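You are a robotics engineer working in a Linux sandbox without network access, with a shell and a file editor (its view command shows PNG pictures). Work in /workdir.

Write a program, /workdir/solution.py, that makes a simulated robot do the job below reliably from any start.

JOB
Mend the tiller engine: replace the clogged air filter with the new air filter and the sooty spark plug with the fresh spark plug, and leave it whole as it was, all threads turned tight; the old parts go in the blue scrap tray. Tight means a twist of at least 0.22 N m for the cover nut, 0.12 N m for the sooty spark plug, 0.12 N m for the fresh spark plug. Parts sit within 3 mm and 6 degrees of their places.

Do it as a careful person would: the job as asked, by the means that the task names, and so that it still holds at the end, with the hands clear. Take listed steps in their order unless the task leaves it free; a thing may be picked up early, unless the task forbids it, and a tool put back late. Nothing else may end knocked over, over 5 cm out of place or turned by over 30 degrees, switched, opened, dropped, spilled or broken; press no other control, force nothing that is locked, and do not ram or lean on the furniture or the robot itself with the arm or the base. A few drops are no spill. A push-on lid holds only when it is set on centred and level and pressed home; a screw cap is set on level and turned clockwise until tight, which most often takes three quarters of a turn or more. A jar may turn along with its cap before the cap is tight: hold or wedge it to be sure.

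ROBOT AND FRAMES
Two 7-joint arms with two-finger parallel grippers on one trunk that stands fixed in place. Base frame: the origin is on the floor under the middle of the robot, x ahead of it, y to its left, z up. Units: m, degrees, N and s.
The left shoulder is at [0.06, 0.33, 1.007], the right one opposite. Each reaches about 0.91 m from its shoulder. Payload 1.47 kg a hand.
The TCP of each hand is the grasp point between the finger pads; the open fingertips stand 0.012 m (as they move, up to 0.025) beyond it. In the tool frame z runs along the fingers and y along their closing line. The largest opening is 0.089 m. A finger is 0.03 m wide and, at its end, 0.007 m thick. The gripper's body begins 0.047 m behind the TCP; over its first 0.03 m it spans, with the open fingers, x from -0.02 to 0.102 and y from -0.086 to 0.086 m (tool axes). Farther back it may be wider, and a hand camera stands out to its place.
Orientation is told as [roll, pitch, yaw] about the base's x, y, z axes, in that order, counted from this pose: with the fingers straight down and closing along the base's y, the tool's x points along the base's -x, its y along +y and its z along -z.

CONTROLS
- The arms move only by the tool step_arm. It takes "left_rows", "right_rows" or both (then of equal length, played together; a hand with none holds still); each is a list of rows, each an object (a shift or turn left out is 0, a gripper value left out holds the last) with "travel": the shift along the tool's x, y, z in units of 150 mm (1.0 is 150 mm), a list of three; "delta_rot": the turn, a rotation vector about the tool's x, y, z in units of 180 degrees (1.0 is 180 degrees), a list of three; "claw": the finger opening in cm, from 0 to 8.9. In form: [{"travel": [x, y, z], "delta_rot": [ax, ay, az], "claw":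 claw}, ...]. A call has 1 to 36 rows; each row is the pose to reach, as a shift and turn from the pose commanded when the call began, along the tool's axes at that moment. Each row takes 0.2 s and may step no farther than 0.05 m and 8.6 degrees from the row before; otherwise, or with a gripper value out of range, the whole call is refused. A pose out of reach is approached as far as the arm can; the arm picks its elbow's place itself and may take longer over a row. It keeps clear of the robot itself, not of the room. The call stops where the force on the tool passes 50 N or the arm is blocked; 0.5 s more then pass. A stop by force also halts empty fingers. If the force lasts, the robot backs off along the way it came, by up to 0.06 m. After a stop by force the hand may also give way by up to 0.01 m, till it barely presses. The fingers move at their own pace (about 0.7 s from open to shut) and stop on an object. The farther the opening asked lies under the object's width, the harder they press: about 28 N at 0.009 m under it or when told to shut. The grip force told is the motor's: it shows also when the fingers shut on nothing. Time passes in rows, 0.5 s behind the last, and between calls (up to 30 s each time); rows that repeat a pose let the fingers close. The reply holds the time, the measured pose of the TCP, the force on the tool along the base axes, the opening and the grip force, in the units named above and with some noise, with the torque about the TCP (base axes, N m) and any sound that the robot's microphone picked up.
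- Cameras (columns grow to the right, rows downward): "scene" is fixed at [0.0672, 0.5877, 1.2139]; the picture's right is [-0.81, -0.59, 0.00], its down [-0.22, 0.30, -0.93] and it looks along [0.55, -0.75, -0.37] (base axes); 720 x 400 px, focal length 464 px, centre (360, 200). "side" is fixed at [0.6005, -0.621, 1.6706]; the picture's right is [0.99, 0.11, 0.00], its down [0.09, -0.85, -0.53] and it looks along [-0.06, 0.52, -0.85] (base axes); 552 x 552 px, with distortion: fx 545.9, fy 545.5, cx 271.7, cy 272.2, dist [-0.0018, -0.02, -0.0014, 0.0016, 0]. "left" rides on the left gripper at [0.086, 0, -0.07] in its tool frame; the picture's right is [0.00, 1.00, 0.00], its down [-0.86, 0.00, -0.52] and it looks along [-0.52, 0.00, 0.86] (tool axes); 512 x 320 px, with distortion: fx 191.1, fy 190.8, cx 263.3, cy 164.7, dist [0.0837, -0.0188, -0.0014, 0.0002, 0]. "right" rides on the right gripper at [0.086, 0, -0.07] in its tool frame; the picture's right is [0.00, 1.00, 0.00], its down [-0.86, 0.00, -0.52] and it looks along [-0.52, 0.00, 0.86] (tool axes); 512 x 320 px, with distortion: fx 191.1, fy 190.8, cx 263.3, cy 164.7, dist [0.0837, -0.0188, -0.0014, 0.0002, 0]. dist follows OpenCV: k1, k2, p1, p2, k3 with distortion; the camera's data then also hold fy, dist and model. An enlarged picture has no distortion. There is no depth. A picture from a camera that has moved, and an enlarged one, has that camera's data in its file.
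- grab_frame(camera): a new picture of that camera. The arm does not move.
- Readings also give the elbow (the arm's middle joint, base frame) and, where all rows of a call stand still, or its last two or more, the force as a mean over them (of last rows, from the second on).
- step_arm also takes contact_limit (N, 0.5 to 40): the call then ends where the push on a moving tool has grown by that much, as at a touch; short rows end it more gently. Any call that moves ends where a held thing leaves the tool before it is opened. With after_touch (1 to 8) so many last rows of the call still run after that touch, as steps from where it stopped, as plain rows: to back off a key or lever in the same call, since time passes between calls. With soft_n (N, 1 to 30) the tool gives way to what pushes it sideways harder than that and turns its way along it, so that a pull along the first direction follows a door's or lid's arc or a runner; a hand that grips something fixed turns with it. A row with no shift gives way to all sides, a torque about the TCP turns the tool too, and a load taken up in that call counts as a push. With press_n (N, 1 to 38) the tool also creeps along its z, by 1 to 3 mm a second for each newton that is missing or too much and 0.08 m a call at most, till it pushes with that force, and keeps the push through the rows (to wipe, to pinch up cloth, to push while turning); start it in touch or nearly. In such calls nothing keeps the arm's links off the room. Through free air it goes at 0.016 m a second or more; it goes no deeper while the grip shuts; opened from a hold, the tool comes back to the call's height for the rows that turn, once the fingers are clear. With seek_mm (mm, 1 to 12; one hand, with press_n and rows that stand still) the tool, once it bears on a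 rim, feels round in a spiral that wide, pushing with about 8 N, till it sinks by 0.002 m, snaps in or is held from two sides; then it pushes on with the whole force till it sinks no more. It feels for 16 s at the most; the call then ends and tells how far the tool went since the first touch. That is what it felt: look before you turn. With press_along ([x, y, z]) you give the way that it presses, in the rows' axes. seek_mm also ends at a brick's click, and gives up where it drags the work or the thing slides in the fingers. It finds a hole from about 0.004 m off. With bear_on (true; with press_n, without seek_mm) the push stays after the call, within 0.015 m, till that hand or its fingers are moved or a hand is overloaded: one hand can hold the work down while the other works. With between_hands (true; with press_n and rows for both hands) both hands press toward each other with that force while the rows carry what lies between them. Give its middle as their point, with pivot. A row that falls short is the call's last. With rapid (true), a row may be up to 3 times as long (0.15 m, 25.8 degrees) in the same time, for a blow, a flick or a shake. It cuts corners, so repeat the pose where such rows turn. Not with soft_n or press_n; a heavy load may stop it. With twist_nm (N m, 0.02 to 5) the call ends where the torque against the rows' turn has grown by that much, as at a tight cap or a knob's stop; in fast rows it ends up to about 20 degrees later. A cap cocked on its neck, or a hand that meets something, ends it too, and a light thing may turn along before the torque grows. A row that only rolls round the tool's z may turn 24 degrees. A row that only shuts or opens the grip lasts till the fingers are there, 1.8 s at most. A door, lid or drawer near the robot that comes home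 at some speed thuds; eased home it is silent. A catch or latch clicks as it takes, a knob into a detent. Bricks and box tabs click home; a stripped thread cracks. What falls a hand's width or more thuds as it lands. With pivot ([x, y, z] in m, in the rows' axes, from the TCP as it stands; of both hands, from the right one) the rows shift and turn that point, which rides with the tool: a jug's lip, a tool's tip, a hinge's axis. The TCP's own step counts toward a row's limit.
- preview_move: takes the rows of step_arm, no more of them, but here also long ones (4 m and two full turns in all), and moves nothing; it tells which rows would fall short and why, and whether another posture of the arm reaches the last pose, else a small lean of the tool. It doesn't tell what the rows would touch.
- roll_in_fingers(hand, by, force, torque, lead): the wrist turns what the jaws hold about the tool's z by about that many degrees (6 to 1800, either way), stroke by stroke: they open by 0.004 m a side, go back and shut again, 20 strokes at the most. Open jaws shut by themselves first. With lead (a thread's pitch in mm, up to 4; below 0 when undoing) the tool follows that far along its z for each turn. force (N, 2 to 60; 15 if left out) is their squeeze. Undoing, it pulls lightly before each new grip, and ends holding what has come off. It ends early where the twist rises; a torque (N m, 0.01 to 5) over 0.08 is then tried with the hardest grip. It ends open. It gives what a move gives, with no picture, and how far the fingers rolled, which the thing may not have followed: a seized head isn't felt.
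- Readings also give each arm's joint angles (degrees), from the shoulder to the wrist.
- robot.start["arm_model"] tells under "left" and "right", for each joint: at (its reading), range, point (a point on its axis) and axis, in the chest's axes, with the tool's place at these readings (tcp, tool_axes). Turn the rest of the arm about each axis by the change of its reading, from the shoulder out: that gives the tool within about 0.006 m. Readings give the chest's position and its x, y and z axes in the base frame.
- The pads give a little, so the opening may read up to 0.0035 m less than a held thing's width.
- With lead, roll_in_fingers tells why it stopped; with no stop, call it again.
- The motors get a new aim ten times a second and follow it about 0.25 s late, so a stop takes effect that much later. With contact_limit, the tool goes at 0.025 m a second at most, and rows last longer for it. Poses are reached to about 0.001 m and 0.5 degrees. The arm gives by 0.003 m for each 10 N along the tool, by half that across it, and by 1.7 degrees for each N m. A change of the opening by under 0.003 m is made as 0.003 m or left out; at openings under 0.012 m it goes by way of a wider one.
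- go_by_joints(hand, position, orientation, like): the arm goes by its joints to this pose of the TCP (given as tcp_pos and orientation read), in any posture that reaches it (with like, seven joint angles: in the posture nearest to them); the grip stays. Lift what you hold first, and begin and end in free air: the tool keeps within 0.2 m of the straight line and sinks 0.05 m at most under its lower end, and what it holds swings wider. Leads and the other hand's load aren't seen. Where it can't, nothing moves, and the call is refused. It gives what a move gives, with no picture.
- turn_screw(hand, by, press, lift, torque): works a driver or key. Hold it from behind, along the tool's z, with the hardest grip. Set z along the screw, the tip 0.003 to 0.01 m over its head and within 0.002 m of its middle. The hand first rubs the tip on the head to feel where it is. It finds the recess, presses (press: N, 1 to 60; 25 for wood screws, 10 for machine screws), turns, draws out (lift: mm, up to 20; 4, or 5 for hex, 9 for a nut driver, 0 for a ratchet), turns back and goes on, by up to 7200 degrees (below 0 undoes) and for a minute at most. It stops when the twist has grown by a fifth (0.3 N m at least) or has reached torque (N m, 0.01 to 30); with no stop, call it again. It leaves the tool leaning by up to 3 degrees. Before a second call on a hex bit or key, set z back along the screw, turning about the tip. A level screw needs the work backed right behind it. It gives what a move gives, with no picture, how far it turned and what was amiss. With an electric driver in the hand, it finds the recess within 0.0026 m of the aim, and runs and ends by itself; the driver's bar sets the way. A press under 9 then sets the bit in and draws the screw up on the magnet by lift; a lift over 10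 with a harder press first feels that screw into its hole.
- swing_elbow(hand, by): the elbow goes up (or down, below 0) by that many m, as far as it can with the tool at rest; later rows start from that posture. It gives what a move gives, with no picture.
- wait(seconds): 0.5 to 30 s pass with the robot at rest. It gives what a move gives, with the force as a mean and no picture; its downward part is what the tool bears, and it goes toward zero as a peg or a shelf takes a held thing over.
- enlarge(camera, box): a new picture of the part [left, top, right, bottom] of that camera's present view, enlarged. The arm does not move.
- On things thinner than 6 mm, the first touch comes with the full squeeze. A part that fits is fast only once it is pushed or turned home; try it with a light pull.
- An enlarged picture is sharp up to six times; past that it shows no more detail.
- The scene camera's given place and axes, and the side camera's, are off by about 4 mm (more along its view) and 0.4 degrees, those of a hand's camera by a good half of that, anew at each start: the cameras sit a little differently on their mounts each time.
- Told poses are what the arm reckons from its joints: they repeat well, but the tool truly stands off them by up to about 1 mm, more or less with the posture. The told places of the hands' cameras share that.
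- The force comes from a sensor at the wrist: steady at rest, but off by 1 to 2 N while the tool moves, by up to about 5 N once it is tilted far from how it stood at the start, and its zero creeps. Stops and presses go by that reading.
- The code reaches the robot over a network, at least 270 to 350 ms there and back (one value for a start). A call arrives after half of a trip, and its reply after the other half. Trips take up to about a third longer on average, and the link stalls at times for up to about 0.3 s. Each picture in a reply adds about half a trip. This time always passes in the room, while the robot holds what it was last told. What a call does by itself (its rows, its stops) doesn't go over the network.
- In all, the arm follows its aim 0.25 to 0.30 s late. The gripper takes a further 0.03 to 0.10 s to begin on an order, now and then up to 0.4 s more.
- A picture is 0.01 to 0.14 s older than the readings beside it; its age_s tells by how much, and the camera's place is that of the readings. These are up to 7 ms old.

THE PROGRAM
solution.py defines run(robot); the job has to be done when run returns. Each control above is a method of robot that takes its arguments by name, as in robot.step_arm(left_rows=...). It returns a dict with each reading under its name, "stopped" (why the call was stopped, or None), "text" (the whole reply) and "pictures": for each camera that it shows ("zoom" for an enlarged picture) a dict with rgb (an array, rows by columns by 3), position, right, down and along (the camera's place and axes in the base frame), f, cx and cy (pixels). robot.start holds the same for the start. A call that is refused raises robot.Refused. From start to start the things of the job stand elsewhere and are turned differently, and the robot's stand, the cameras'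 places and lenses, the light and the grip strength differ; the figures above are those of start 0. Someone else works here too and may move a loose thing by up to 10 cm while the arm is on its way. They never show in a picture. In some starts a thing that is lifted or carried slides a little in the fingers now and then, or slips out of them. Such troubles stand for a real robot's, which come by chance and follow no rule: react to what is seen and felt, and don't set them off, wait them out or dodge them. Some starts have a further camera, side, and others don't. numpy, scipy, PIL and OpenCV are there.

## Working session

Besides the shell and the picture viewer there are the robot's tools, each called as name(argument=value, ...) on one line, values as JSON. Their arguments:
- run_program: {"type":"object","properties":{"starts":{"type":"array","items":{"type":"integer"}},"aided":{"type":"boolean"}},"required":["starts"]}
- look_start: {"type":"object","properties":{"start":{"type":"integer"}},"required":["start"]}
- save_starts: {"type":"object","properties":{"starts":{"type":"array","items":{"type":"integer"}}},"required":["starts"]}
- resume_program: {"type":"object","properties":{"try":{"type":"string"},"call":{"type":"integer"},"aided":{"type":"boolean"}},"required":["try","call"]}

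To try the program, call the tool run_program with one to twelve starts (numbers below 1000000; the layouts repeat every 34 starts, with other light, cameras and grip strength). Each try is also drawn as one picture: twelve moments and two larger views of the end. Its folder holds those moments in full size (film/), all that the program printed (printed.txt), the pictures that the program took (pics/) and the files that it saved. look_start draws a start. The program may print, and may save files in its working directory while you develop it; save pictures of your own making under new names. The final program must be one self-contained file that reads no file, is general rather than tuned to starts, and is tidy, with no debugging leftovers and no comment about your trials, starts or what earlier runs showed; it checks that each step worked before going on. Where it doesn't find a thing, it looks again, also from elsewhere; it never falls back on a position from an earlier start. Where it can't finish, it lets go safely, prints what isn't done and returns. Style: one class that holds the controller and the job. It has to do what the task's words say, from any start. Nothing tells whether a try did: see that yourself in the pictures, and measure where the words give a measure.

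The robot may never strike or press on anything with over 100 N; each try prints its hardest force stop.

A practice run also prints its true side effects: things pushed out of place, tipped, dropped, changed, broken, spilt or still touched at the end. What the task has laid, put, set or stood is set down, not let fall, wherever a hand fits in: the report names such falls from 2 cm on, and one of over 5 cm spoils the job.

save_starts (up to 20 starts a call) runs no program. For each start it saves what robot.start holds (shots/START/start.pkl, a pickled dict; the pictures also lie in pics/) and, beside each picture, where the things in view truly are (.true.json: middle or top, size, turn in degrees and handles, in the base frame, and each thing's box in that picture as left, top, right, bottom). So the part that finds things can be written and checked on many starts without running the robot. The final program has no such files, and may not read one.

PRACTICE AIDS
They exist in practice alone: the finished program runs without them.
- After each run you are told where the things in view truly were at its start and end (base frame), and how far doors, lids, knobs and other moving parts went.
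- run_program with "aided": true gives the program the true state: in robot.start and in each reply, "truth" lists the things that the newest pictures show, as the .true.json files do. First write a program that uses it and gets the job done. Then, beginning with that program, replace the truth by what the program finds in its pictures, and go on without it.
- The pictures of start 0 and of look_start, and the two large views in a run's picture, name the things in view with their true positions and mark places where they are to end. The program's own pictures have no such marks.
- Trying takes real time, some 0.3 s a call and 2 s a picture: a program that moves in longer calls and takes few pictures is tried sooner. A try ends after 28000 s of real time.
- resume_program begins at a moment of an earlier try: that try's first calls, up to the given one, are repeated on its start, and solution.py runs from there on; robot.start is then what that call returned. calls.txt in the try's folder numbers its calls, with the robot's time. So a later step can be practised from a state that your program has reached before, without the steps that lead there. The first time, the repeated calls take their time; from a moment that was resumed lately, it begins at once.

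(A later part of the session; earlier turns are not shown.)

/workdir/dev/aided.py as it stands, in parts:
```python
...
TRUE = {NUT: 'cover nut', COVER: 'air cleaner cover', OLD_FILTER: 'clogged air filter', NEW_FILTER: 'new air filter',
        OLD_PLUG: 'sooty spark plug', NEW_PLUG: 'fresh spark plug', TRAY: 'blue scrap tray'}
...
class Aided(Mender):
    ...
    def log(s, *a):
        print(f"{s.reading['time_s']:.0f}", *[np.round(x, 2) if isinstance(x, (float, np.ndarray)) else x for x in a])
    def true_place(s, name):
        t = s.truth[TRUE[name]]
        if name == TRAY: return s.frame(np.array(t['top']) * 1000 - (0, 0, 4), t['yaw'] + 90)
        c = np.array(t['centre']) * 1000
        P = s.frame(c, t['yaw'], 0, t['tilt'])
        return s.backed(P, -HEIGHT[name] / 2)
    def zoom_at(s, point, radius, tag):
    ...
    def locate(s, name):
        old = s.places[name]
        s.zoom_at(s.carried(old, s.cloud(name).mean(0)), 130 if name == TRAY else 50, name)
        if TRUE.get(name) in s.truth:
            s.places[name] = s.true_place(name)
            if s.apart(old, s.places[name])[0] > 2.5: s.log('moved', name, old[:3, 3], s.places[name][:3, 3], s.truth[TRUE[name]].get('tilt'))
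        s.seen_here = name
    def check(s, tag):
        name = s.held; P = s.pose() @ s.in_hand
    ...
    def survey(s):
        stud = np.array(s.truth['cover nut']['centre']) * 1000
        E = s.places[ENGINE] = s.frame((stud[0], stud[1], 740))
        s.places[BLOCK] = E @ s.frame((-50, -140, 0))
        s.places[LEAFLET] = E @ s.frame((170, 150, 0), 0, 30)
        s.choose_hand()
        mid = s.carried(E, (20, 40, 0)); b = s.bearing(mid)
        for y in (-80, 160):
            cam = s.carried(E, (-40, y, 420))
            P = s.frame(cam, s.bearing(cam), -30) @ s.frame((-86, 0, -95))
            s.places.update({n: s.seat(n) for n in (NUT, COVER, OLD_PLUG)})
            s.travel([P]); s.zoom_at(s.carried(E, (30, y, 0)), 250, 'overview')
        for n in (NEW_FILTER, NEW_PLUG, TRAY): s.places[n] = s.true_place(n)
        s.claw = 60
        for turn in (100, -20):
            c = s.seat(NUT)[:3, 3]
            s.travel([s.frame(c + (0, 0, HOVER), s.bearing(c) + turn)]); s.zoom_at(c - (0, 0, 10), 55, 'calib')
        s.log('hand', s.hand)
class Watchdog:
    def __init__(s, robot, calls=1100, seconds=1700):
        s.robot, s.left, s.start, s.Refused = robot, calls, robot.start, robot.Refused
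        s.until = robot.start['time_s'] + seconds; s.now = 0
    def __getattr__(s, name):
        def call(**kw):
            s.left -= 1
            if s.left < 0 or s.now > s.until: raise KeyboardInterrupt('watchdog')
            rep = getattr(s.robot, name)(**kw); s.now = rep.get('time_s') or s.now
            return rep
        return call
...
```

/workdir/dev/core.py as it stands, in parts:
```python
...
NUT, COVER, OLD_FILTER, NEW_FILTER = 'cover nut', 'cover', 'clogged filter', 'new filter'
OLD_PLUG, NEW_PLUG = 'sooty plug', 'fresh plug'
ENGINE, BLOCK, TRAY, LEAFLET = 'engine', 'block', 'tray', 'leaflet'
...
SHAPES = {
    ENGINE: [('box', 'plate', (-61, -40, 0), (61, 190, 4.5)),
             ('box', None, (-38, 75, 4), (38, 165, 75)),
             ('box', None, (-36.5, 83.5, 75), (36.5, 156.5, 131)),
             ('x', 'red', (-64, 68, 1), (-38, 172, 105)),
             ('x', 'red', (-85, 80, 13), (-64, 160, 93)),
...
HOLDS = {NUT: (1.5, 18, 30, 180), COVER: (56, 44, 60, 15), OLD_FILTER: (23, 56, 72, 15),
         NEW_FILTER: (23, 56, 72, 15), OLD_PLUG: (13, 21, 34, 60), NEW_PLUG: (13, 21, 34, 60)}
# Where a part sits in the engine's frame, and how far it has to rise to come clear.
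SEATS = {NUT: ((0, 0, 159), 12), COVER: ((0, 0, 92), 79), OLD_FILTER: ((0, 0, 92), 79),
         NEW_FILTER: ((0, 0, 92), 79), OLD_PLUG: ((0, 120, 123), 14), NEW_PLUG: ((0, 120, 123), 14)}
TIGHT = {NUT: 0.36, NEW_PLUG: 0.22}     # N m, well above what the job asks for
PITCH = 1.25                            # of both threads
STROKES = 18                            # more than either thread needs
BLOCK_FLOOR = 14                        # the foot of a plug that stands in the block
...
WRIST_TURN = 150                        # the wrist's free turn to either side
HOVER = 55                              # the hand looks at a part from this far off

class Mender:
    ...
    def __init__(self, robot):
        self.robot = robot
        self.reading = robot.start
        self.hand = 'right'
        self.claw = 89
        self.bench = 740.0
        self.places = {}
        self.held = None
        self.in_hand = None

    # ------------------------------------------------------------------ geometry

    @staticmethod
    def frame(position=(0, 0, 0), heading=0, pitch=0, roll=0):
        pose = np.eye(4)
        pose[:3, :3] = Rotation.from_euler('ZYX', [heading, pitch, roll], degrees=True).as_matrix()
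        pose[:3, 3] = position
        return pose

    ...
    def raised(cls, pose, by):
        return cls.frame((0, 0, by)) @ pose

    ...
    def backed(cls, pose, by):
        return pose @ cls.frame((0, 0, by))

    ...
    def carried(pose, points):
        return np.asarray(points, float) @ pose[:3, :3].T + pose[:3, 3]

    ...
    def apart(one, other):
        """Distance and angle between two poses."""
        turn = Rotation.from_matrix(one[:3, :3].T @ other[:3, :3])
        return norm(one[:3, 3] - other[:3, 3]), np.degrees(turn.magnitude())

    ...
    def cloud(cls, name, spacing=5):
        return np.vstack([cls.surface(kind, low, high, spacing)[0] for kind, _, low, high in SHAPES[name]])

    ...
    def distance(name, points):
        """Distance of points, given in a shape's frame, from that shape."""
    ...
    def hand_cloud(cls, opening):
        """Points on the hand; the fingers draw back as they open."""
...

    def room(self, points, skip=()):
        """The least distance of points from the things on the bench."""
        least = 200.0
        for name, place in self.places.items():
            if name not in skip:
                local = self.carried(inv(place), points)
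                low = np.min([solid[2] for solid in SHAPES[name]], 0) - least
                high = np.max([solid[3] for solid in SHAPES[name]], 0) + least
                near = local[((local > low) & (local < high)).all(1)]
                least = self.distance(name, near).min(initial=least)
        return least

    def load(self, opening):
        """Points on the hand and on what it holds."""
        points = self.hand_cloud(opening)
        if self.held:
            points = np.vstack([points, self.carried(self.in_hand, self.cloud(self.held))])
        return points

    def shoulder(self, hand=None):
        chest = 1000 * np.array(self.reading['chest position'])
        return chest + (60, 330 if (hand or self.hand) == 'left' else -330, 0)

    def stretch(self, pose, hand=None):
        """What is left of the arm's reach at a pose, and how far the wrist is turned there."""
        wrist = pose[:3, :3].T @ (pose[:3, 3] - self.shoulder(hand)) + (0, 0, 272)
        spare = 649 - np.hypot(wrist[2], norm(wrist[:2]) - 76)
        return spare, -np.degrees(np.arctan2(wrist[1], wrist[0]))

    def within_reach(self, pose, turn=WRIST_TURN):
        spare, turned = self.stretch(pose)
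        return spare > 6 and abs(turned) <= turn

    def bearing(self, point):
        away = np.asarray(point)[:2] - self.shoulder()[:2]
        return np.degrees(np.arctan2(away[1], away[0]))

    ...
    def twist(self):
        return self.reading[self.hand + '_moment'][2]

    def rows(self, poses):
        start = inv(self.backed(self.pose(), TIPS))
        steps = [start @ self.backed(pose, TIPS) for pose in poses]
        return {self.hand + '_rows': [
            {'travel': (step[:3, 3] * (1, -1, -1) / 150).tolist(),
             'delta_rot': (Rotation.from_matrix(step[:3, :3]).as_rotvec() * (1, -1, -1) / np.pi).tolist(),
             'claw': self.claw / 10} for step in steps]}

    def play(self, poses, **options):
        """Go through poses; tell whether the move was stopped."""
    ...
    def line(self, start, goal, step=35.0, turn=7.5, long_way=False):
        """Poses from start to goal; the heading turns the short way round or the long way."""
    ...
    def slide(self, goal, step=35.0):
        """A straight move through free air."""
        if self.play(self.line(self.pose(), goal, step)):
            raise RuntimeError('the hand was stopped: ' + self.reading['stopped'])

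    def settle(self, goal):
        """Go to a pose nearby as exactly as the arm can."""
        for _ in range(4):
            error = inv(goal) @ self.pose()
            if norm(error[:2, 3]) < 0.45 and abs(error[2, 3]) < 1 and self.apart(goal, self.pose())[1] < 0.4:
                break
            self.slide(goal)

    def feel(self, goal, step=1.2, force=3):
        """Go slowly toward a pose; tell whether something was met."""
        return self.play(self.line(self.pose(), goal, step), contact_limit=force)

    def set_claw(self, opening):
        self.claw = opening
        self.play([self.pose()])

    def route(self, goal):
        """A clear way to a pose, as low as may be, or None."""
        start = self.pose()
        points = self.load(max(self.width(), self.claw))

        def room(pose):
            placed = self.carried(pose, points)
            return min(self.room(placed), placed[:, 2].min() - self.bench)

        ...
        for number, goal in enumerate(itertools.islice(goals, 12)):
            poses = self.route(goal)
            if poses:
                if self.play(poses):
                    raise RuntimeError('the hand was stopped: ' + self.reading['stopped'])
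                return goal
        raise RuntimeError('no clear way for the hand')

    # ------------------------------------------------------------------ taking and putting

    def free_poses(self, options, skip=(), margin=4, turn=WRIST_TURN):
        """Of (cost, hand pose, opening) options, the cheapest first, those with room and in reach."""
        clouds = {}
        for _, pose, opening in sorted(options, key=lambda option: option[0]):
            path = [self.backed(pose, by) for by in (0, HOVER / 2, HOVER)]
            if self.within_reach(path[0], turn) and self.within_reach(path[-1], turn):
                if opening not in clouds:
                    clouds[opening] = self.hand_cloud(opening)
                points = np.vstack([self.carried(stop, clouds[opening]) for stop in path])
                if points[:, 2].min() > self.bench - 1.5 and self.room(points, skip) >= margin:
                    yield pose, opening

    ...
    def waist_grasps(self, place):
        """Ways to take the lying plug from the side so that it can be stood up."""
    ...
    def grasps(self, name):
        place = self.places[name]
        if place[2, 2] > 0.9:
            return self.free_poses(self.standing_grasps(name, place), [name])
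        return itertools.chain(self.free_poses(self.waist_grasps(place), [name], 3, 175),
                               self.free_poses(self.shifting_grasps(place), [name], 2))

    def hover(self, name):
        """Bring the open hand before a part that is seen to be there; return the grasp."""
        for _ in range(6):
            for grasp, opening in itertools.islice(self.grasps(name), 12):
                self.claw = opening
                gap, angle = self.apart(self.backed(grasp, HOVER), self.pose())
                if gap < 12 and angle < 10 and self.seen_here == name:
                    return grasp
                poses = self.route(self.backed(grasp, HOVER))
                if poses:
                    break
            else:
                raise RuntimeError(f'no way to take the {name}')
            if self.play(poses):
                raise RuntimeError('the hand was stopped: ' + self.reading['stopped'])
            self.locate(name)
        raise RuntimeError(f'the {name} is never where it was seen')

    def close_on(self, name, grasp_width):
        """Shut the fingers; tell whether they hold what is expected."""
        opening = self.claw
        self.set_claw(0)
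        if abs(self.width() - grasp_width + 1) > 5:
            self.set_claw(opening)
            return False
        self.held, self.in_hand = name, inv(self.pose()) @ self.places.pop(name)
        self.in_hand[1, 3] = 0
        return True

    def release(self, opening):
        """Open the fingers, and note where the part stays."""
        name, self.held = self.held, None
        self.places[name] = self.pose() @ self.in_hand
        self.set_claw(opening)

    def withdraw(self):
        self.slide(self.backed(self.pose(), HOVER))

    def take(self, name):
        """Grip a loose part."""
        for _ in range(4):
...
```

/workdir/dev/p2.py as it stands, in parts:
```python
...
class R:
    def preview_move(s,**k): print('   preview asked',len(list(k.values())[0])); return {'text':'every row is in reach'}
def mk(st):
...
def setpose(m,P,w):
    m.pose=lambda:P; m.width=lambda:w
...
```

```bash
cd /workdir; python3 - <<'E'
s=open('dev/core.py').read()
a=s.index("    def room(self, points, skip=()):"); b=s.index("    def load(self")
s=s[:a]+'''    def gaps(self, points, skip=()):
        """The distance of points from each thing on the bench, up to 100."""
        gaps = []
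        for name, place in self.places.items():
            local = self.carried(inv(place), points)
            low = np.min([solid[2] for solid in SHAPES[name]], 0) - 100
            high = np.max([solid[3] for solid in SHAPES[name]], 0) + 100
            near = local[((local > low) & (local < high)).all(1) & (name not in skip)]
            gaps.append(self.distance(name, near).min(initial=100))
        return np.array(gaps)

'''+s[b:]
s=s.replace("self.room(points, skip) >= margin","self.gaps(points, skip).min() >= margin")
a=s.index("    def route(self, goal):"); b=s.index("    # ------------------------------------------------------------------ taking and putting")
s=s[:a]+'''    def land(self, goal, beyond, along=raised):
        """Come down on a pose: briskly at first, then by feel; tell whether something was met."""
        if self.feel(along(goal, 4), 3, 4):
            goal = along(goal, self.apart(goal, self.pose())[0])
        self.settle(along(goal, 3.5))
        return self.feel(along(goal, -beyond))

    def lifted(self, pose, height):
        """A pose raised to a height, and drawn in as far as the arm's reach asks."""
        pose = self.raised(pose, max(0.0, height - pose[2, 3]))
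        inward = self.frame(-5 * self.frame(heading=self.bearing(pose[:3, 3]))[:3, 0])
        for _ in range(60):
            if self.stretch(pose)[0] < 4:
                pose = inward @ pose
        return pose

    def route(self, goal):
        """A clear way to a pose, as low as may be, or None."""
        start = self.pose()
        points = self.load(max(self.width(), self.claw))

        def gaps(pose):
            placed = self.carried(pose, points)
            return np.append(self.gaps(placed), placed[:, 2].min() - self.bench)

        ends = [(end, gaps(end) - 1.5) for end in (start, goal)]

        def clear(one, other, long_way=False, growth=0.0):
            for pose in self.line(one, other, 12, 6, long_way):
                needed = np.min([gap + growth * self.apart(end, pose)[0] for end, gap in ends], 0)
                if (gaps(pose) < np.minimum(needed, 16 if growth else 6)).any():
                    return False
            return True

        for long_way in (False, True):
            heights = [0, *np.arange(max(start[2, 3], goal[2, 3]), self.bench + 400, 25)]
            for first, height in itertools.product((start, self.backed(start, HOVER)), heights):
                up, over = self.lifted(first, height), self.lifted(goal, height) if height else goal
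                if clear(up, over, long_way, 0.1) and clear(start, first) and clear(first, up) and clear(over, goal):
                    legs = [(start, first, False), (first, up, False), (up, over, long_way), (over, goal, False)]
                    poses = [pose for one, other, way in legs if way or max(self.apart(one, other)) > 0.01
                             for pose in self.line(one, other, long_way=way)] or [goal]
                    sample = poses[::-(len(poses) // 36 + 1)][::-1]
                    if 'every row is in reach' in self.robot.preview_move(**self.rows(sample))['text']:
                        return poses
                    break
        return None

    def follow(self, poses):
        if self.play(poses):
            raise RuntimeError('the hand was stopped: ' + self.reading['stopped'])

    def travel(self, goals):
        """Go to the first of some poses to which there is a way, and return it."""
        for goal in itertools.islice(goals, 10):
            poses = self.route(goal)
            if poses:
                self.follow(poses)
                return goal
        raise RuntimeError('no clear way for the hand')

'''+s[b:]
s=s.replace('''        if self.play(self.line(self.pose(), goal, step)):
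            raise RuntimeError('the hand was stopped: ' + self.reading['stopped'])
''','''        self.follow(self.line(self.pose(), goal, step))
''')
s=s.replace("def land(self, goal, beyond, along=raised):\n        \"\"\"Come down on a pose: briskly at first, then by feel; tell whether something was met.\"\"\"\n","def land(self, goal, beyond, along=None):\n        \"\"\"Come down on a pose: briskly at first, then by feel; tell whether something was met.\"\"\"\n        along = along or self.raised\n")
s=s.replace("SEATS = {NUT: ((0, 0, 159), 12), COVER: ((0, 0, 92), 79), OLD_FILTER: ((0, 0, 92), 79),\n         NEW_FILTER: ((0, 0, 92), 79), OLD_PLUG: ((0, 120, 123), 14), NEW_PLUG: ((0, 120, 123), 14)}",
"SEATS = {NUT: ((0, 0, 159), 7), COVER: ((0, 0, 92), 74), OLD_FILTER: ((0, 0, 92), 74),\n         NEW_FILTER: ((0, 0, 92), 74), OLD_PLUG: ((0, 120, 123), 9), NEW_PLUG: ((0, 120, 123), 9)}")
s=s.replace("HOVER = 55 ","SPARE = 13                              # headroom for a part that has slid down in the fingers\nHOVER = 55 ")
a=s.index("    def hover(self, name):")
s=s[:a]+'''    def hover(self, name):
        """Bring the open hand before a part that is seen to be there; return the grasp."""
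        for looks in range(7):
            for grasp, self.claw in itertools.islice(self.grasps(name), 10):
                gap, angle = self.apart(self.backed(grasp, HOVER), self.pose())
                if looks and gap < 12 and angle < 10:
                    return grasp
                poses = self.route(self.backed(grasp, HOVER))
                if poses:
                    break
            else:
                raise RuntimeError(f'no way to take the {name}')
            self.follow(poses)
            self.locate(name)
        raise RuntimeError(f'the {name} is never where it was seen')

    def close_on(self, name, width):
        """Shut the fingers; tell whether they hold something of the expected width."""
        opening = self.claw
        self.set_claw(0)
        if abs(self.width() - width + 1) > 5:
            self.set_claw(opening)
            return False
        self.held, self.in_hand = name, inv(self.pose()) @ self.places.pop(name)
        return True

    def square_up(self):
        """Turn the fingers round a plug's hexagon till they lie on its flats."""
        skew = 30 - np.degrees(np.arccos(min(self.width() / 24, 1)))
        for turn in (skew, -2 * skew, skew + 30):
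            if self.width() > 21.7:
                name = self.held
                self.release(HOLDS[name][2])
                self.roll(turn)
                self.places[name] = self.frame(self.places[name][:3, 3], self.heading(self.pose()))
                if not self.close_on(name, HOLDS[name][1] + 2):
                    raise RuntimeError(f'lost the grip on the {name}')

    def release(self, opening):
        """Open the fingers, and note where the part stays."""
        name, self.held = self.held, None
        self.places[name] = self.pose() @ self.in_hand
        self.set_claw(opening)

    def withdraw(self):
        self.slide(self.backed(self.pose(), HOVER))

    def take(self, name):
        """Grip a loose part."""
        for _ in range(4):
            grasp = self.hover(name)
            place = self.places[name]
            self.settle(self.backed(grasp, 35))
            if place[2, 2] > 0.9:
                width, arrived = HOLDS[name][1] + 1, not self.feel(grasp, 4, 4)
            else:
                width, arrived = self.claw - 10, self.land(grasp, 6, self.backed)
                arrived = arrived and (inv(grasp) @ self.pose())[2, 3] < 5
                self.slide(self.backed(self.pose(), 0.8))
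            if arrived and self.close_on(name, width):
                self.in_hand[1, 3] = (inv(grasp) @ place)[1, 3]
                if name == NEW_PLUG and place[2, 2] > 0.9:
                    self.square_up()
                self.note_attitude()
                return
            self.log('missed', name, arrived, self.width())
            self.slide(self.backed(grasp, HOVER))
        raise RuntimeError(f'the {name} could not be gripped')

    def note_attitude(self):
        """Remember how the part lay when it was gripped, apart from the hand's heading."""
        self.taken_as = self.frame(heading=-self.heading(self.pose())) @ self.pose() @ self.in_hand

    def resting(self, name, pose, spot):
        """A pose shifted so that the part rests with its middle over a spot."""
        points = self.carried(pose, self.cloud(name))
        return self.frame(spot - np.append(points.mean(0)[:2], points[:, 2].min())) @ pose

    def placings(self, options):
        """Of (cost, pose) options for the held part, the hand's poses that have room, the cheapest first."""
        hands = [(cost, pose @ inv(self.in_hand), self.loose_opening()) for cost, pose in options]
        return (pose for pose, _ in self.free_poses(hands, margin=3))

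    def loose_opening(self):
        return min(self.width() + 14, 76)

    def set_down(self, hands):
        """Lower the held part at the first of some hand poses to which there is a way, and let go."""
        name = self.held
        goal = self.raised(self.travel(self.raised(pose, SPARE) for pose in hands), -SPARE)
        if not self.feel(self.raised(goal, -6), 1.5):
            raise RuntimeError(f'nothing bears the {name}')
        place = goal @ self.in_hand
        self.release(self.loose_opening())
        self.places[name] = place
        self.withdraw()

    def park(self):
        """Set the held part down on a free piece of the bench, the same way up as it was taken."""
        attitude = self.resting(self.held, self.taken_as, np.zeros(3))
        options = []
        for x, y in itertools.product(range(-130, 131, 20), range(-290, -60, 20)):
            spot = self.carried(self.places[ENGINE], (x, y, 0))
            room = self.gaps(spot + np.outer((10, 40, 80), (0, 0, 1))).min()
            for turn in (0, -45, 45, -90, 90, -135, 135) if room > 55 else ():
                options.append((0.1 * np.hypot(x, y) - room + 0.05 * abs(turn),
                                self.frame(spot, self.bearing(spot) + turn) @ attitude))

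        def handy(hand):
            place = hand @ self.in_hand
            if self.held == NEW_PLUG:
                return next(self.free_poses(self.waist_grasps(place)[:1], (), 18, 120), None)
            return self.stretch(self.frame(place[:3, 3] + (0, 0, 120)))[0] > 20

        self.set_down(filter(handy, self.placings(options)))

    def tray_options(self):
        """Poses of the held part in the tray: the filter upright in a corner, the plug nearly lying."""
        name, options = self.held, []
        points = self.cloud(name)
        leans = (0, -12, -24, -32) if name == OLD_FILTER else (-50, -40, -30, -20)
        for lean, turn in itertools.product(leans, (0, -30, 30, -60, 60, -90, 90)):
            heading = self.bearing(self.places[TRAY][:3, 3]) + turn
            attitude = self.resting(name, self.frame((0, 0, 0), heading, lean) @ self.in_hand, np.zeros(3))
            for x, y in itertools.product((-34, -17, 0, 17, 34), (-54, -27, 0, 27, 54)):
                pose = self.frame(self.carried(self.places[TRAY], (x, y, 4))) @ attitude
                if self.gaps(self.carried(self.raised(pose, 8), points)).min() > 6:
                    aside = np.hypot(x, y) * (-1 if name == OLD_FILTER else 0.2)
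                    options.append((3 * abs(lean - leans[0]) + 0.1 * abs(turn) + aside, pose))
        return options

    def lay_in_tray(self):
        """Set the held part down in the tray, after a look at the tray from above it."""
        for _ in range(4):
            tray = self.places[TRAY]
            self.travel(self.raised(pose, 50) for pose in self.placings(self.tray_options()))
            self.locate(TRAY)
            if OLD_FILTER in self.places:
                self.places[OLD_FILTER] = self.places[TRAY] @ inv(tray) @ self.places[OLD_FILTER]
            if self.apart(tray, self.places[TRAY])[0] < 8:
                break
        self.set_down(self.placings(self.tray_options()))

    # ------------------------------------------------------------------ the engine's parts

    def seat(self, name):
        """Where a part belongs."""
        seat = self.places[ENGINE] @ self.frame(SEATS[name][0], 90)
        seat[:2, 3] = self.axes.get(SEATS[name][0][:2], seat[:2, 3])
        return seat

    def on_seat(self, name):
        offset = (inv(self.seat(name)) @ self.places[name])[:3, 3]
        return norm(offset[:2]) < 8 and abs(offset[2]) < 12

    def in_tray(self, name):
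        middle = self.carried(inv(self.places[TRAY]) @ self.places[name], self.cloud(name).mean(0))
        return (np.abs(middle) < (68, 88, 45)).all()

    def turned_grasp(self, name, side):
        """The grasp of a threaded part that leaves the wrist the longest stroke away from one side."""
        place = self.places[name]
        height, _, _, period = HOLDS[name]
        end = self.bearing(place[:3, 3]) + side * WRIST_TURN
        heading = end - side * ((side * (end - self.heading(place)) + 3) % period - 3)
        return self.frame(place[:3, 3] + (0, 0, height), heading)

    def wrist_turn(self):
        return self.stretch(self.pose())[1]

    def roll(self, angle, step=22, pitch=0.0, **options):
        """Turn the hand about its own axis; return the angle turned and whether it was stopped."""
        start = self.pose()
        angles = np.linspace(0, angle, int(abs(angle) / step) + 2)[1:]
        stopped = self.play([start @ self.frame((0, 0, pitch * a / 360), a) for a in angles], **options)
        return self.wrist_turn() - self.stretch(start)[1], stopped

    def regrip(self, side):
        """Let go of the threaded part, swing the wrist to one side and grip it again."""
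        name = self.held
        self.release(46 if name == NUT else 34)
        self.places[name][:2, 3] = self.seat(name)[:2, 3]
        grasp = self.turned_grasp(name, side)
        self.roll(self.stretch(grasp)[1] - self.wrist_turn())
        self.settle(grasp)
        if not self.close_on(name, HOLDS[name][1] + 2):
            raise RuntimeError(f'lost the grip on the {name}')

    def note_level(self, height):
        """Note that the held part stands on its thread at a height above its seat."""
        place = self.frame(self.seat(self.held)[:3, 3] + (0, 0, height), self.heading(self.pose()))
        self.in_hand = inv(self.pose()) @ place

    def comes_free(self):
        """Pull lightly at the held part: lift it clear if it comes, else go back."""
        start = self.pose()
        if not self.feel(self.raised(start, 9), 1.5, 4):
            return True
        self.play([self.raised(self.pose(), start[2, 3] - self.pose()[2, 3])])
        return False

    def grip_threaded(self, name):
        """Grip the nut or the old plug where it sits."""
        self.claw = HOLDS[name][2]
        self.travel([self.backed(self.turned_grasp(name, -1), HOVER)])
        self.locate(name)
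        grasp = self.turned_grasp(name, -1)
        self.settle(self.backed(grasp, 35))
        if name == NUT:
            self.land(grasp, 8)
            self.log('knob', self.pose()[2, 3] - self.bench)
        elif self.feel(grasp, 4, 4):
            raise RuntimeError(f'something is in the way of the {name}')
        self.settle(grasp)
        if not self.close_on(name, HOLDS[name][1] + 2):
            raise RuntimeError(f'the {name} could not be gripped')
        if name != NUT:
            self.square_up()

    def unscrew(self, name):
        """Undo a threaded part and end holding it; the hand's path tells where its axis is."""
        self.grip_threaded(name)
        grips, turned = [], 0.0
        for _ in range(STROKES):
            stroke = WRIST_TURN - self.wrist_turn()
            grips.append(self.pose())
            for _ in range(2):
                turned += self.roll(stroke / 2, pitch=PITCH)[0]
                grips.append(self.pose())
            across = np.array([grip[:2, 1] for grip in grips])
            offsets = [grip[:2, 1] @ grip[:2, 3] for grip in grips]
            self.axes[SEATS[name][0][:2]] = np.linalg.lstsq(across, offsets, rcond=None)[0]
            self.note_level(min(PITCH * turned / 360, 7))
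            if turned > 720 and self.comes_free():
                self.note_attitude()
                self.log('free', name, turned, self.seat(name)[:2, 3])
                return
            self.regrip(-1)
        raise RuntimeError(f'the {name} does not come off')

    def upright_in_hand(self):
        """The hand's pose that stands the held part upright at the origin, with the hand's heading 0."""
        hand = inv(self.in_hand)
        return self.frame(heading=-self.heading(hand)) @ hand

    def over_seat(self, turns):
        """Carry the held part to above its seat; return the hand's pose that has it seated."""
        seat, rise = self.seat(self.held)[:3, 3], SEATS[self.held][1] + SPARE
        poses = [self.frame(seat + (0, 0, rise), self.bearing(seat) + turn) @ self.upright_in_hand() for turn in turns]
        return self.raised(self.travel(pose for pose in poses if self.within_reach(pose, 160)), -rise)

    def screw_in(self):
        """Start the held part on its thread, run it down and tighten it."""
        name = self.held
        home = self.over_seat((WRIST_TURN, 120, 90, 60))
        for shift in (0, 1.5, -1.5, 3, -3):
            self.land(self.raised(home, SEATS[name][1]) @ self.frame((shift, 0, 0)), 8)
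            self.log('start', name, shift, self.pose()[2, 3] - home[2, 3])
            turned = -self.roll(-WRIST_TURN - self.wrist_turn(), 12, PITCH, twist_nm=0.15)[0]
            if not self.comes_free():
                break
            self.roll(turned)
        else:
            raise RuntimeError(f'the {name} does not take on its thread')
        seated = False
        for _ in range(STROKES):
            self.note_level(max(6.4 - PITCH * turned / 360, 0))
            self.regrip(1)
            if seated and self.tighten():
                break
            angle, seated = self.roll(-WRIST_TURN - self.wrist_turn(), 12, PITCH, twist_nm=0.15)
            turned -= angle
        else:
            raise RuntimeError(f'the {name} does not get tight')
        self.log('tight', name, turned)
        self.release(46 if name == NUT else 34)
        self.withdraw()

    def tighten(self):
        """Turn the seated part on in small steps; tell whether the twist has come up to its mark."""
        mark, idle = TIGHT[self.held], self.twist()
        angle, stopped = self.roll(-85, 2.5, PITCH, twist_nm=0.7 * mark)
        twists = [0.0]
        for _ in range(18 if stopped else 0):
            self.roll(-1.8)
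            twists.append(self.twist() - idle)
            if np.mean(twists[-2:]) > mark:
                break
        self.log('tighten', angle, np.array(twists), self.width())
        return np.mean(twists[-2:]) > mark

    def slip_on(self):
        """Lower the held filter or cover over the stud onto its seat."""
        name = self.held
        home = self.over_seat((np.clip(self.wrist_turn(), -120, 120), 0, -90, 90))
        self.settle(self.raised(home, SEATS[name][1] + SPARE))
        for _ in range(3):
            self.feel(self.raised(home, -4), 2.5, 4)
            self.log('slip_on', name, self.pose()[2, 3] - home[2, 3])
            if self.pose()[2, 3] - home[2, 3] < SPARE:
                break
            self.play([self.pose()] * 3, press_n=8, seek_mm=5)
            self.log('seek', name, self.pose()[2, 3] - home[2, 3])
            home[:2, 3] = self.pose()[:2, 3]
        else:
            raise RuntimeError(f'the {name} does not go onto the stud')
        self.release(HOLDS[name][2])
        self.places[name] = self.seat(name)
        self.withdraw()

    def by_waist(self):
        """Whether the plug is held so that the hand can stand it up."""
        tip = self.in_hand[:3, 3]
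        return self.in_hand[0, 2] > 0.9 and self.in_hand[2, 2] > 0 and tip[0] < -34 and self.width() < 16

    def stand_in_block(self):
        """Stand the plug, held from the side, in the block's hole."""
        block = self.places[BLOCK]
        mouth = self.carried(block, (0, 0, 24))
        options = [(abs(turn - 60), self.frame(mouth, self.bearing(mouth) + turn) @ self.upright_in_hand(), 26)
                   for turn in (*range(40, 101, 10), *range(-100, -39, 10))]
        goal, _ = next(self.free_poses(options, [BLOCK], 10, 180), (None, None))
        if goal is None:
            raise RuntimeError('no room for the hand at the block')
        hanging = self.frame(goal[:3, 3] + (0, 0, 50), self.heading(goal))
        hanging = self.travel(self.raised(hanging, by) for by in (0, 50, 100))
        self.raise_elbow()
        self.travel([self.raised(goal, SPARE)])
        self.log('level', np.round(self.reading[self.hand + '_joint angles']), self.reading[self.hand + '_elbow'])
        way = self.frame(heading=self.heading(goal))[:3, :2]
        for shift in ((0, 0), (1.5, 0), (-1.5, 0), (3, 0), (-3, 0), (0, 1.5), (0, -1.5), (4.5, 0), (-4.5, 0)):
            self.land(self.frame(way @ shift) @ goal, 14)
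            depth = goal[2, 3] - self.pose()[2, 3]
            self.log('block', shift, depth)
            if depth > 6:
                break
            self.slide(self.raised(self.pose(), 5))
        else:
            raise RuntimeError('the plug does not go into the block')
        self.release(26)
        self.places[NEW_PLUG] = self.frame(block[:3, 3] + (0, 0, BLOCK_FLOOR), self.heading(goal) + 90)
        self.withdraw()
        self.travel([hanging])
        self.raise_elbow()
        self.log('back', np.round(self.reading[self.hand + '_joint angles']), self.reading[self.hand + '_elbow'])

    def raise_elbow(self):
        if self.reading[self.hand + '_elbow'][2] < self.shoulder()[2] / 1000 + 0.2:
            self.reading = self.robot.swing_elbow(hand=self.hand, by=0.25)

    # ------------------------------------------------------------------ the job

    def choose_hand(self):
        """Of the hands that reach the engine, work with the one nearer the block; put the other aside."""
        spots = [self.raised(self.seat(COVER), 145), self.raised(self.seat(OLD_PLUG), 65)]

        def merit(hand):
            return (min(5, *(self.stretch(spot, hand)[0] for spot in spots)),
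                    self.stretch(self.places[BLOCK], hand)[0])

        for self.hand, aside in zip(sorted(('left', 'right'), key=merit), (True, False)):
            side = 1 if self.hand == 'left' else -1
            self.roll(-side * self.reading[self.hand + '_joint angles'][6])
            if aside:
                self.slide(self.frame(self.shoulder() + (240, 120 * side, 120), 27 * side))

    def remove(self, name):
        """Take a part off the engine and end holding it."""
        if name in (NUT, OLD_PLUG):
            self.unscrew(name)
        else:
            self.take(name)
            self.slide(self.raised(self.pose(), SEATS[name][1] + SPARE), 12)

    def put_aside(self, name):
        if self.on_seat(name):
            self.remove(name)
            self.park()

    def scrap(self, name):
        if name not in self.places:
            self.places[name] = self.seat(name)
        if self.on_seat(name):
            self.remove(name)
        elif not self.in_tray(name):
            self.take(name)
        if self.held:
            self.lay_in_tray()

    def fit(self, name):
        """Bring a part into the hand so that it hangs straight, and put it on the engine."""
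        for _ in range(5):
            self.take(name)
            if self.in_hand[2, 2] > 0.995:
                return self.screw_in() if name in TIGHT else self.slip_on()
            if name == NEW_PLUG and self.by_waist():
                self.stand_in_block()
            else:
                self.park()
        raise RuntimeError(f'the {name} cannot be taken upright')

    def do(self, step, name):
        """Do a step; if the part slips from the fingers, find it and begin the step again."""
        for _ in range(4):
            try:
                return step(name)
            except LookupError:
                self.recover(name)
        raise RuntimeError(f'the {name} keeps slipping')

    def steps(self):
        return [(self.put_aside, NUT), (self.put_aside, COVER), (self.scrap, OLD_FILTER), (self.fit, NEW_FILTER),
                (self.fit, COVER), (self.fit, NUT), (self.scrap, OLD_PLUG), (self.fit, NEW_PLUG)]
'''
s=s.replace("        self.in_hand = None\n","        self.in_hand = None\n        self.taken_as = None\n        self.axes = {}\n",1)
open('dev/core.py','w').write(s)

s=open('dev/aided.py').read()
s=s.replace('''        print(f"{s.reading['time_s']:.0f}", *[np.round(x, 2) if isinstance(x, (float, np.ndarray)) else x for x in a])''','''        with open('log.txt', 'a') as f: print(f"{s.reading['time_s']:.0f} c{s.robot.count}", *[np.round(x, 2) if isinstance(x, (float, np.ndarray)) else x for x in a], file=f)''')
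s=s.replace("        s.seen_here = name\n","")
s=s.replace("s.places[LEAFLET] = E @ s.frame((170, 150, 0), 0, 30)","s.places[LEAFLET] = E @ s.frame((215, 150, 0), 0, 30)")
a=s.index("class Watchdog")
s=s[:a]+'''    def recover(s, name):
        P = s.pose() @ s.in_hand
        s.log('DROP', name, 'at', P[:3, 3], s.reading['stopped'])
        s.places[name] = P; s.set_claw(70); s.reading = s.robot.wait(seconds=1)
        del s.places[name]
        c = P[:3, 3].copy(); c[2] = 740; cam = c + (-30, 0, 330)
        s.travel([s.frame(cam, s.bearing(cam), -25) @ s.frame((-86, 0, -95))])
        s.zoom_at(c, 200, 'dropped ' + name)
        s.places[name] = s.true_place(name); t = s.truth[TRUE[name]]
        s.zoom_at(np.array(t['centre']) * 1000, 60, 'dropped2 ' + name)
        s.log('  lies', t['centre'], t['yaw'], t['tilt'])
        if t['tilt'] > 10: raise RuntimeError('tipped')
class Watchdog:
    def __init__(s, robot, calls=1100, seconds=1700):
        s.robot, s.count, s.calls, s.start, s.Refused = robot, 0, calls, robot.start, robot.Refused
        s.until = robot.start['time_s'] + seconds; s.now = 0
    def __getattr__(s, name):
        def call(**kw):
            s.count += 1
            if s.count > s.calls or s.now > s.until: raise KeyboardInterrupt('watchdog')
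            rep = getattr(s.robot, name)(**kw); s.now = rep.get('time_s') or s.now
            if name == 'preview_move' and 'every row is in reach' not in rep['text']:
                with open('log.txt', 'a') as f: print('   preview:', rep['text'][:200], file=f)
            return rep
        return call
def run(robot):
    import pickle
    m = Aided(Watchdog(robot))
    try:
        m.survey()
        for i, (step, name) in enumerate(m.steps()):
            pickle.dump({k: v for k, v in vars(m).items() if k not in ('robot', 'shots', 'reading')}, open(f'state{i}.pkl', 'wb'))
            m.log('step', i, name); m.do(step, name)
        m.log('DONE'); print('DONE')
    except BaseException as e:
        m.log('FAILED', traceback.format_exc()[-900:], m.reading['stopped'], m.reading[m.hand + '_joint angles']); print('FAILED', repr(e)[:150])
'''
open('dev/aided.py','w').write(s)
E
grep -n "self.room\|while " dev/core.py; cat dev/core.py dev/aided.py > solution.py
cat > dev/p4.py <<'E'
from p2 import *
import io,contextlib
for st in (0,1,2,3,5,30,31):
    m=mk(st); R.preview_move=lambda s,**k:{'text':'every row is in reach'}; out=[]
    t=time.time()
    for n in (NUT,COVER): m.places.pop(n)
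    for name,up,tw in ((OLD_FILTER,87,0),(OLD_PLUG,16,150)):
        pl=m.seat(name); m.places.pop(name,None)
        P=m.frame(pl[:3,3]+(0,0,up+HOLDS[name][0]),m.bearing(pl[:3,3])+tw); setpose(m,P,HOLDS[name][1]); m.claw=0
        m.held=name; m.in_hand=m.frame((0,0,-HOLDS[name][0]))
        g=next(m.placings(m.tray_options()),None)
        if g is None: out.append(None); continue
        ok=m.route(m.raised(g,50)) is not None
        m.places[name]=g@m.in_hand; e=Rotation.from_matrix(g[:3,:3]).as_euler('ZYX',degrees=True)
        out.append((np.round((inv(m.places[TRAY])@m.places[name])[:2,3]).tolist(),round(m.stretch(g)[1]),round(e[1]),ok))
        m.places[COVER]=m.seat(COVER); m.places[NUT]=m.seat(NUT)
    print(st,out,round(time.time()-t,1))
E
cd dev; python3 p4.py
```

```text
0 [([-34.0, -54.0], 1, 0, True), ([30.0, 12.0], 2, -40, True)] 2.6
1 [([-31.0, -50.0], 1, -12, True), ([29.0, 40.0], -1, -40, True)] 2.3
2 [([-30.0, -50.0], 1, -12, True), ([29.0, 39.0], -1, -40, True)] 2.5
3 [([-28.0, -47.0], 1, -24, True), None] 2.2
5 [([-30.0, -51.0], 2, -12, True), ([48.0, 37.0], 0, -40, True)] 2.5
30 [([-34.0, -54.0], 4, 0, True), ([16.0, 33.0], -5, -40, True)] 2.8
31 [([-34.0, -54.0], 3, 0, True), ([32.0, 9.0], 1, -40, True)] 2.8
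```

```bash
cd /workdir; sed -i 's/else (-50, -40, -30, -20)/else (-47, -40, -30, -20)/; s/self.free_poses(hands, margin=3)/self.free_poses(hands, margin=2)/; s/(-54, -27, 0, 27, 54))/range(-54, 55, 18))/' dev/core.py; cat dev/core.py dev/aided.py > solution.py; cd dev; sed -i 's/for st in (0,1,2,3,5,30,31)/for st in (1,3,5)/' p4.py; cat >> p4.py <<'E'
    if st==3:
        m.places.pop(OLD_PLUG,None)
        for g in list(m.placings(m.tray_options()))[:12]:
            e=Rotation.from_matrix(g[:3,:3]).as_euler('ZYX',degrees=True); print(np.round((inv(m.places[TRAY])@g)[:2,3]),np.round(e),np.round(m.stretch(g)))
E
python3 p4.py
```

```text
1 [([-31.0, -50.0], 1, -12, True), ([13.0, 69.0], -5, -47, True)] 2.8
3 [([-28.0, -47.0], 1, -24, True), None] 2.9
5 [([-30.0, -51.0], 2, -12, True), ([20.0, 38.0], -56, -47, True)] 2.8
```

```bash
cd /workdir/dev; cat > p5.py <<'E'
from p2 import *
m=mk(3); m.places.pop(OLD_PLUG)
m.held=OLD_PLUG; m.in_hand=m.frame((0,0,-13)); setpose(m,m.frame((600,88,900)),21.)
for fx,fy in ((-34,-54),(34,-54),(0,-54),(-34,0)):
    m.places[OLD_FILTER]=m.places[TRAY]@m.frame((fx,fy,4))
    ops=m.tray_options(); from collections import Counter; c=Counter()
    for cost,P in ops:
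        H=P@inv(m.in_hand); r=m.within_reach(H); r2=m.within_reach(m.backed(H,55))
        if not (r and r2): c['reach']+=1; continue
        pts=np.vstack([m.carried(m.backed(H,b),m.hand_cloud(35)) for b in (0,27,55)]); g=m.gaps(pts)
        c[list(m.places)[g.argmin()] if g.min()<2 else 'ok']+=1
    print(fx,fy,len(ops),c)
m.places.pop(OLD_FILTER); m.held=OLD_FILTER; m.in_hand=m.frame((0,0,-23)); setpose(m,m.frame((600,88,900)),55.)
for g in list(m.placings(m.tray_options()))[:40:2]:
    e=Rotation.from_matrix(g[:3,:3]).as_euler('ZYX',degrees=True); print(np.round((inv(m.places[TRAY])@g)[:2,3]),np.round(e[:2]),end=' | ')
E
python3 p5.py
```

```text
-34 -54 732 Counter({'reach': 680, 'clogged filter': 37, 'engine': 12, 'ok': 3})
34 -54 723 Counter({'reach': 633, 'ok': 44, 'clogged filter': 26, 'engine': 14, 'tray': 6})
0 -54 590 Counter({'reach': 553, 'clogged filter': 31, 'ok': 5, 'tray': 1})
-34 0 566 Counter({'reach': 499, 'clogged filter': 32, 'engine': 28, 'ok': 7})
[-34. -54.] [ 50. -24.] | [-34. -54.] [ 80. -24.] | [  0. -54.] [ 50. -24.] | [-17. -54.] [ 80. -24.] | [-34. -36.] [ 20. -24.] | [-34. -54.] [ 50. -32.] | [-34. -18.] [ 50. -24.] | [ 34. -54.] [ 20. -32.] | [-17. -54.] [ 20. -32.] | [  0. -54.] [ 20. -32.] | [-34. -36.] [ 20. -32.] | [-17. -36.] [ 50. -32.] | [-34. -18.] [ 50. -32.] | [-17. -36.] [ 20. -32.] | [  0. -36.] [ 50. -32.] | [-34. -17.] [ 80. -32.] | [  0. -36.] [ 20. -32.] | [-34.   1.] [ 80. -32.] | [ 17. -18.] [ 50. -32.] | [-17. -17.] [ 80. -32.] | 
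```

```bash
cd /workdir; python3 - <<'E'
s=open('dev/core.py').read()
a=s.index("        for lean, turn in itertools.product(leans, (0, -30"); b=s.index("    def lay_in_tray")
s=s[:a]+'''        tray = self.places[TRAY]
        for lean, turn in itertools.product(leans, (0, -30, 30, -60, 60, -90, 90)):
            way = self.frame(heading=self.bearing(tray[:3, 3]) + turn)
            rocking = (lean / 2 if name == OLD_FILTER else 0, 0, 0)
            attitude = way @ self.resting(name, self.frame(pitch=lean) @ self.in_hand, np.array(rocking))
            for x, y in itertools.product(range(-34, 35, 17), range(-54, 55, 18)):
                pose = self.frame(self.carried(tray, (x, y, 4))) @ attitude
                if self.gaps(self.carried(self.raised(pose, 8), points)).min() > 6:
                    across = self.frame(heading=self.bearing(tray[:3, 3]))[:3, 1] @ tray[:3, :2] @ (x, y)
                    aside = -2 * abs(across) if name == OLD_FILTER else 0.2 * np.hypot(x, y)
                    options.append((3 * abs(lean - leans[0]) + 0.1 * abs(turn) + aside, pose))
        return options

'''+s[b:]
s=s.replace('''        self.set_down(self.placings(self.tray_options()))
''','''        name = self.held
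        self.set_down(self.placings(self.tray_options()))
        self.locate(name)
''')
open('dev/core.py','w').write(s)
s=open('dev/aided.py').read()
s=s.replace("        if TRUE.get(name) in s.truth:","        if TRUE.get(name) in s.truth and not (name == OLD_PLUG and s.truth[TRUE[name]]['tilt'] > 10):")
open('dev/aided.py','w').write(s)
E
cat dev/core.py dev/aided.py > solution.py; cd dev; sed -i '/if st==3:/,$d' p4.py; sed -i 's/for st in (1,3,5)/for st in (0,1,3,5,30)/' p4.py; python3 p4.py
```

```text
0 [([33.0, -54.0], -28, -12, True), ([-2.0, 13.0], -2, -47, True)] 2.4
1 [([32.0, -55.0], -32, -24, True), ([2.0, 6.0], -54, -47, True)] 2.5
3 [([32.0, -39.0], 5, -32, True), ([-4.0, 51.0], -5, -47, True)] 2.6
5 [([32.0, -54.0], -32, -24, True), ([-1.0, 29.0], -4, -47, True)] 2.5
30 [([-34.0, 54.0], -6, 0, True), ([13.0, 15.0], 60, -47, True)] 2.5
```

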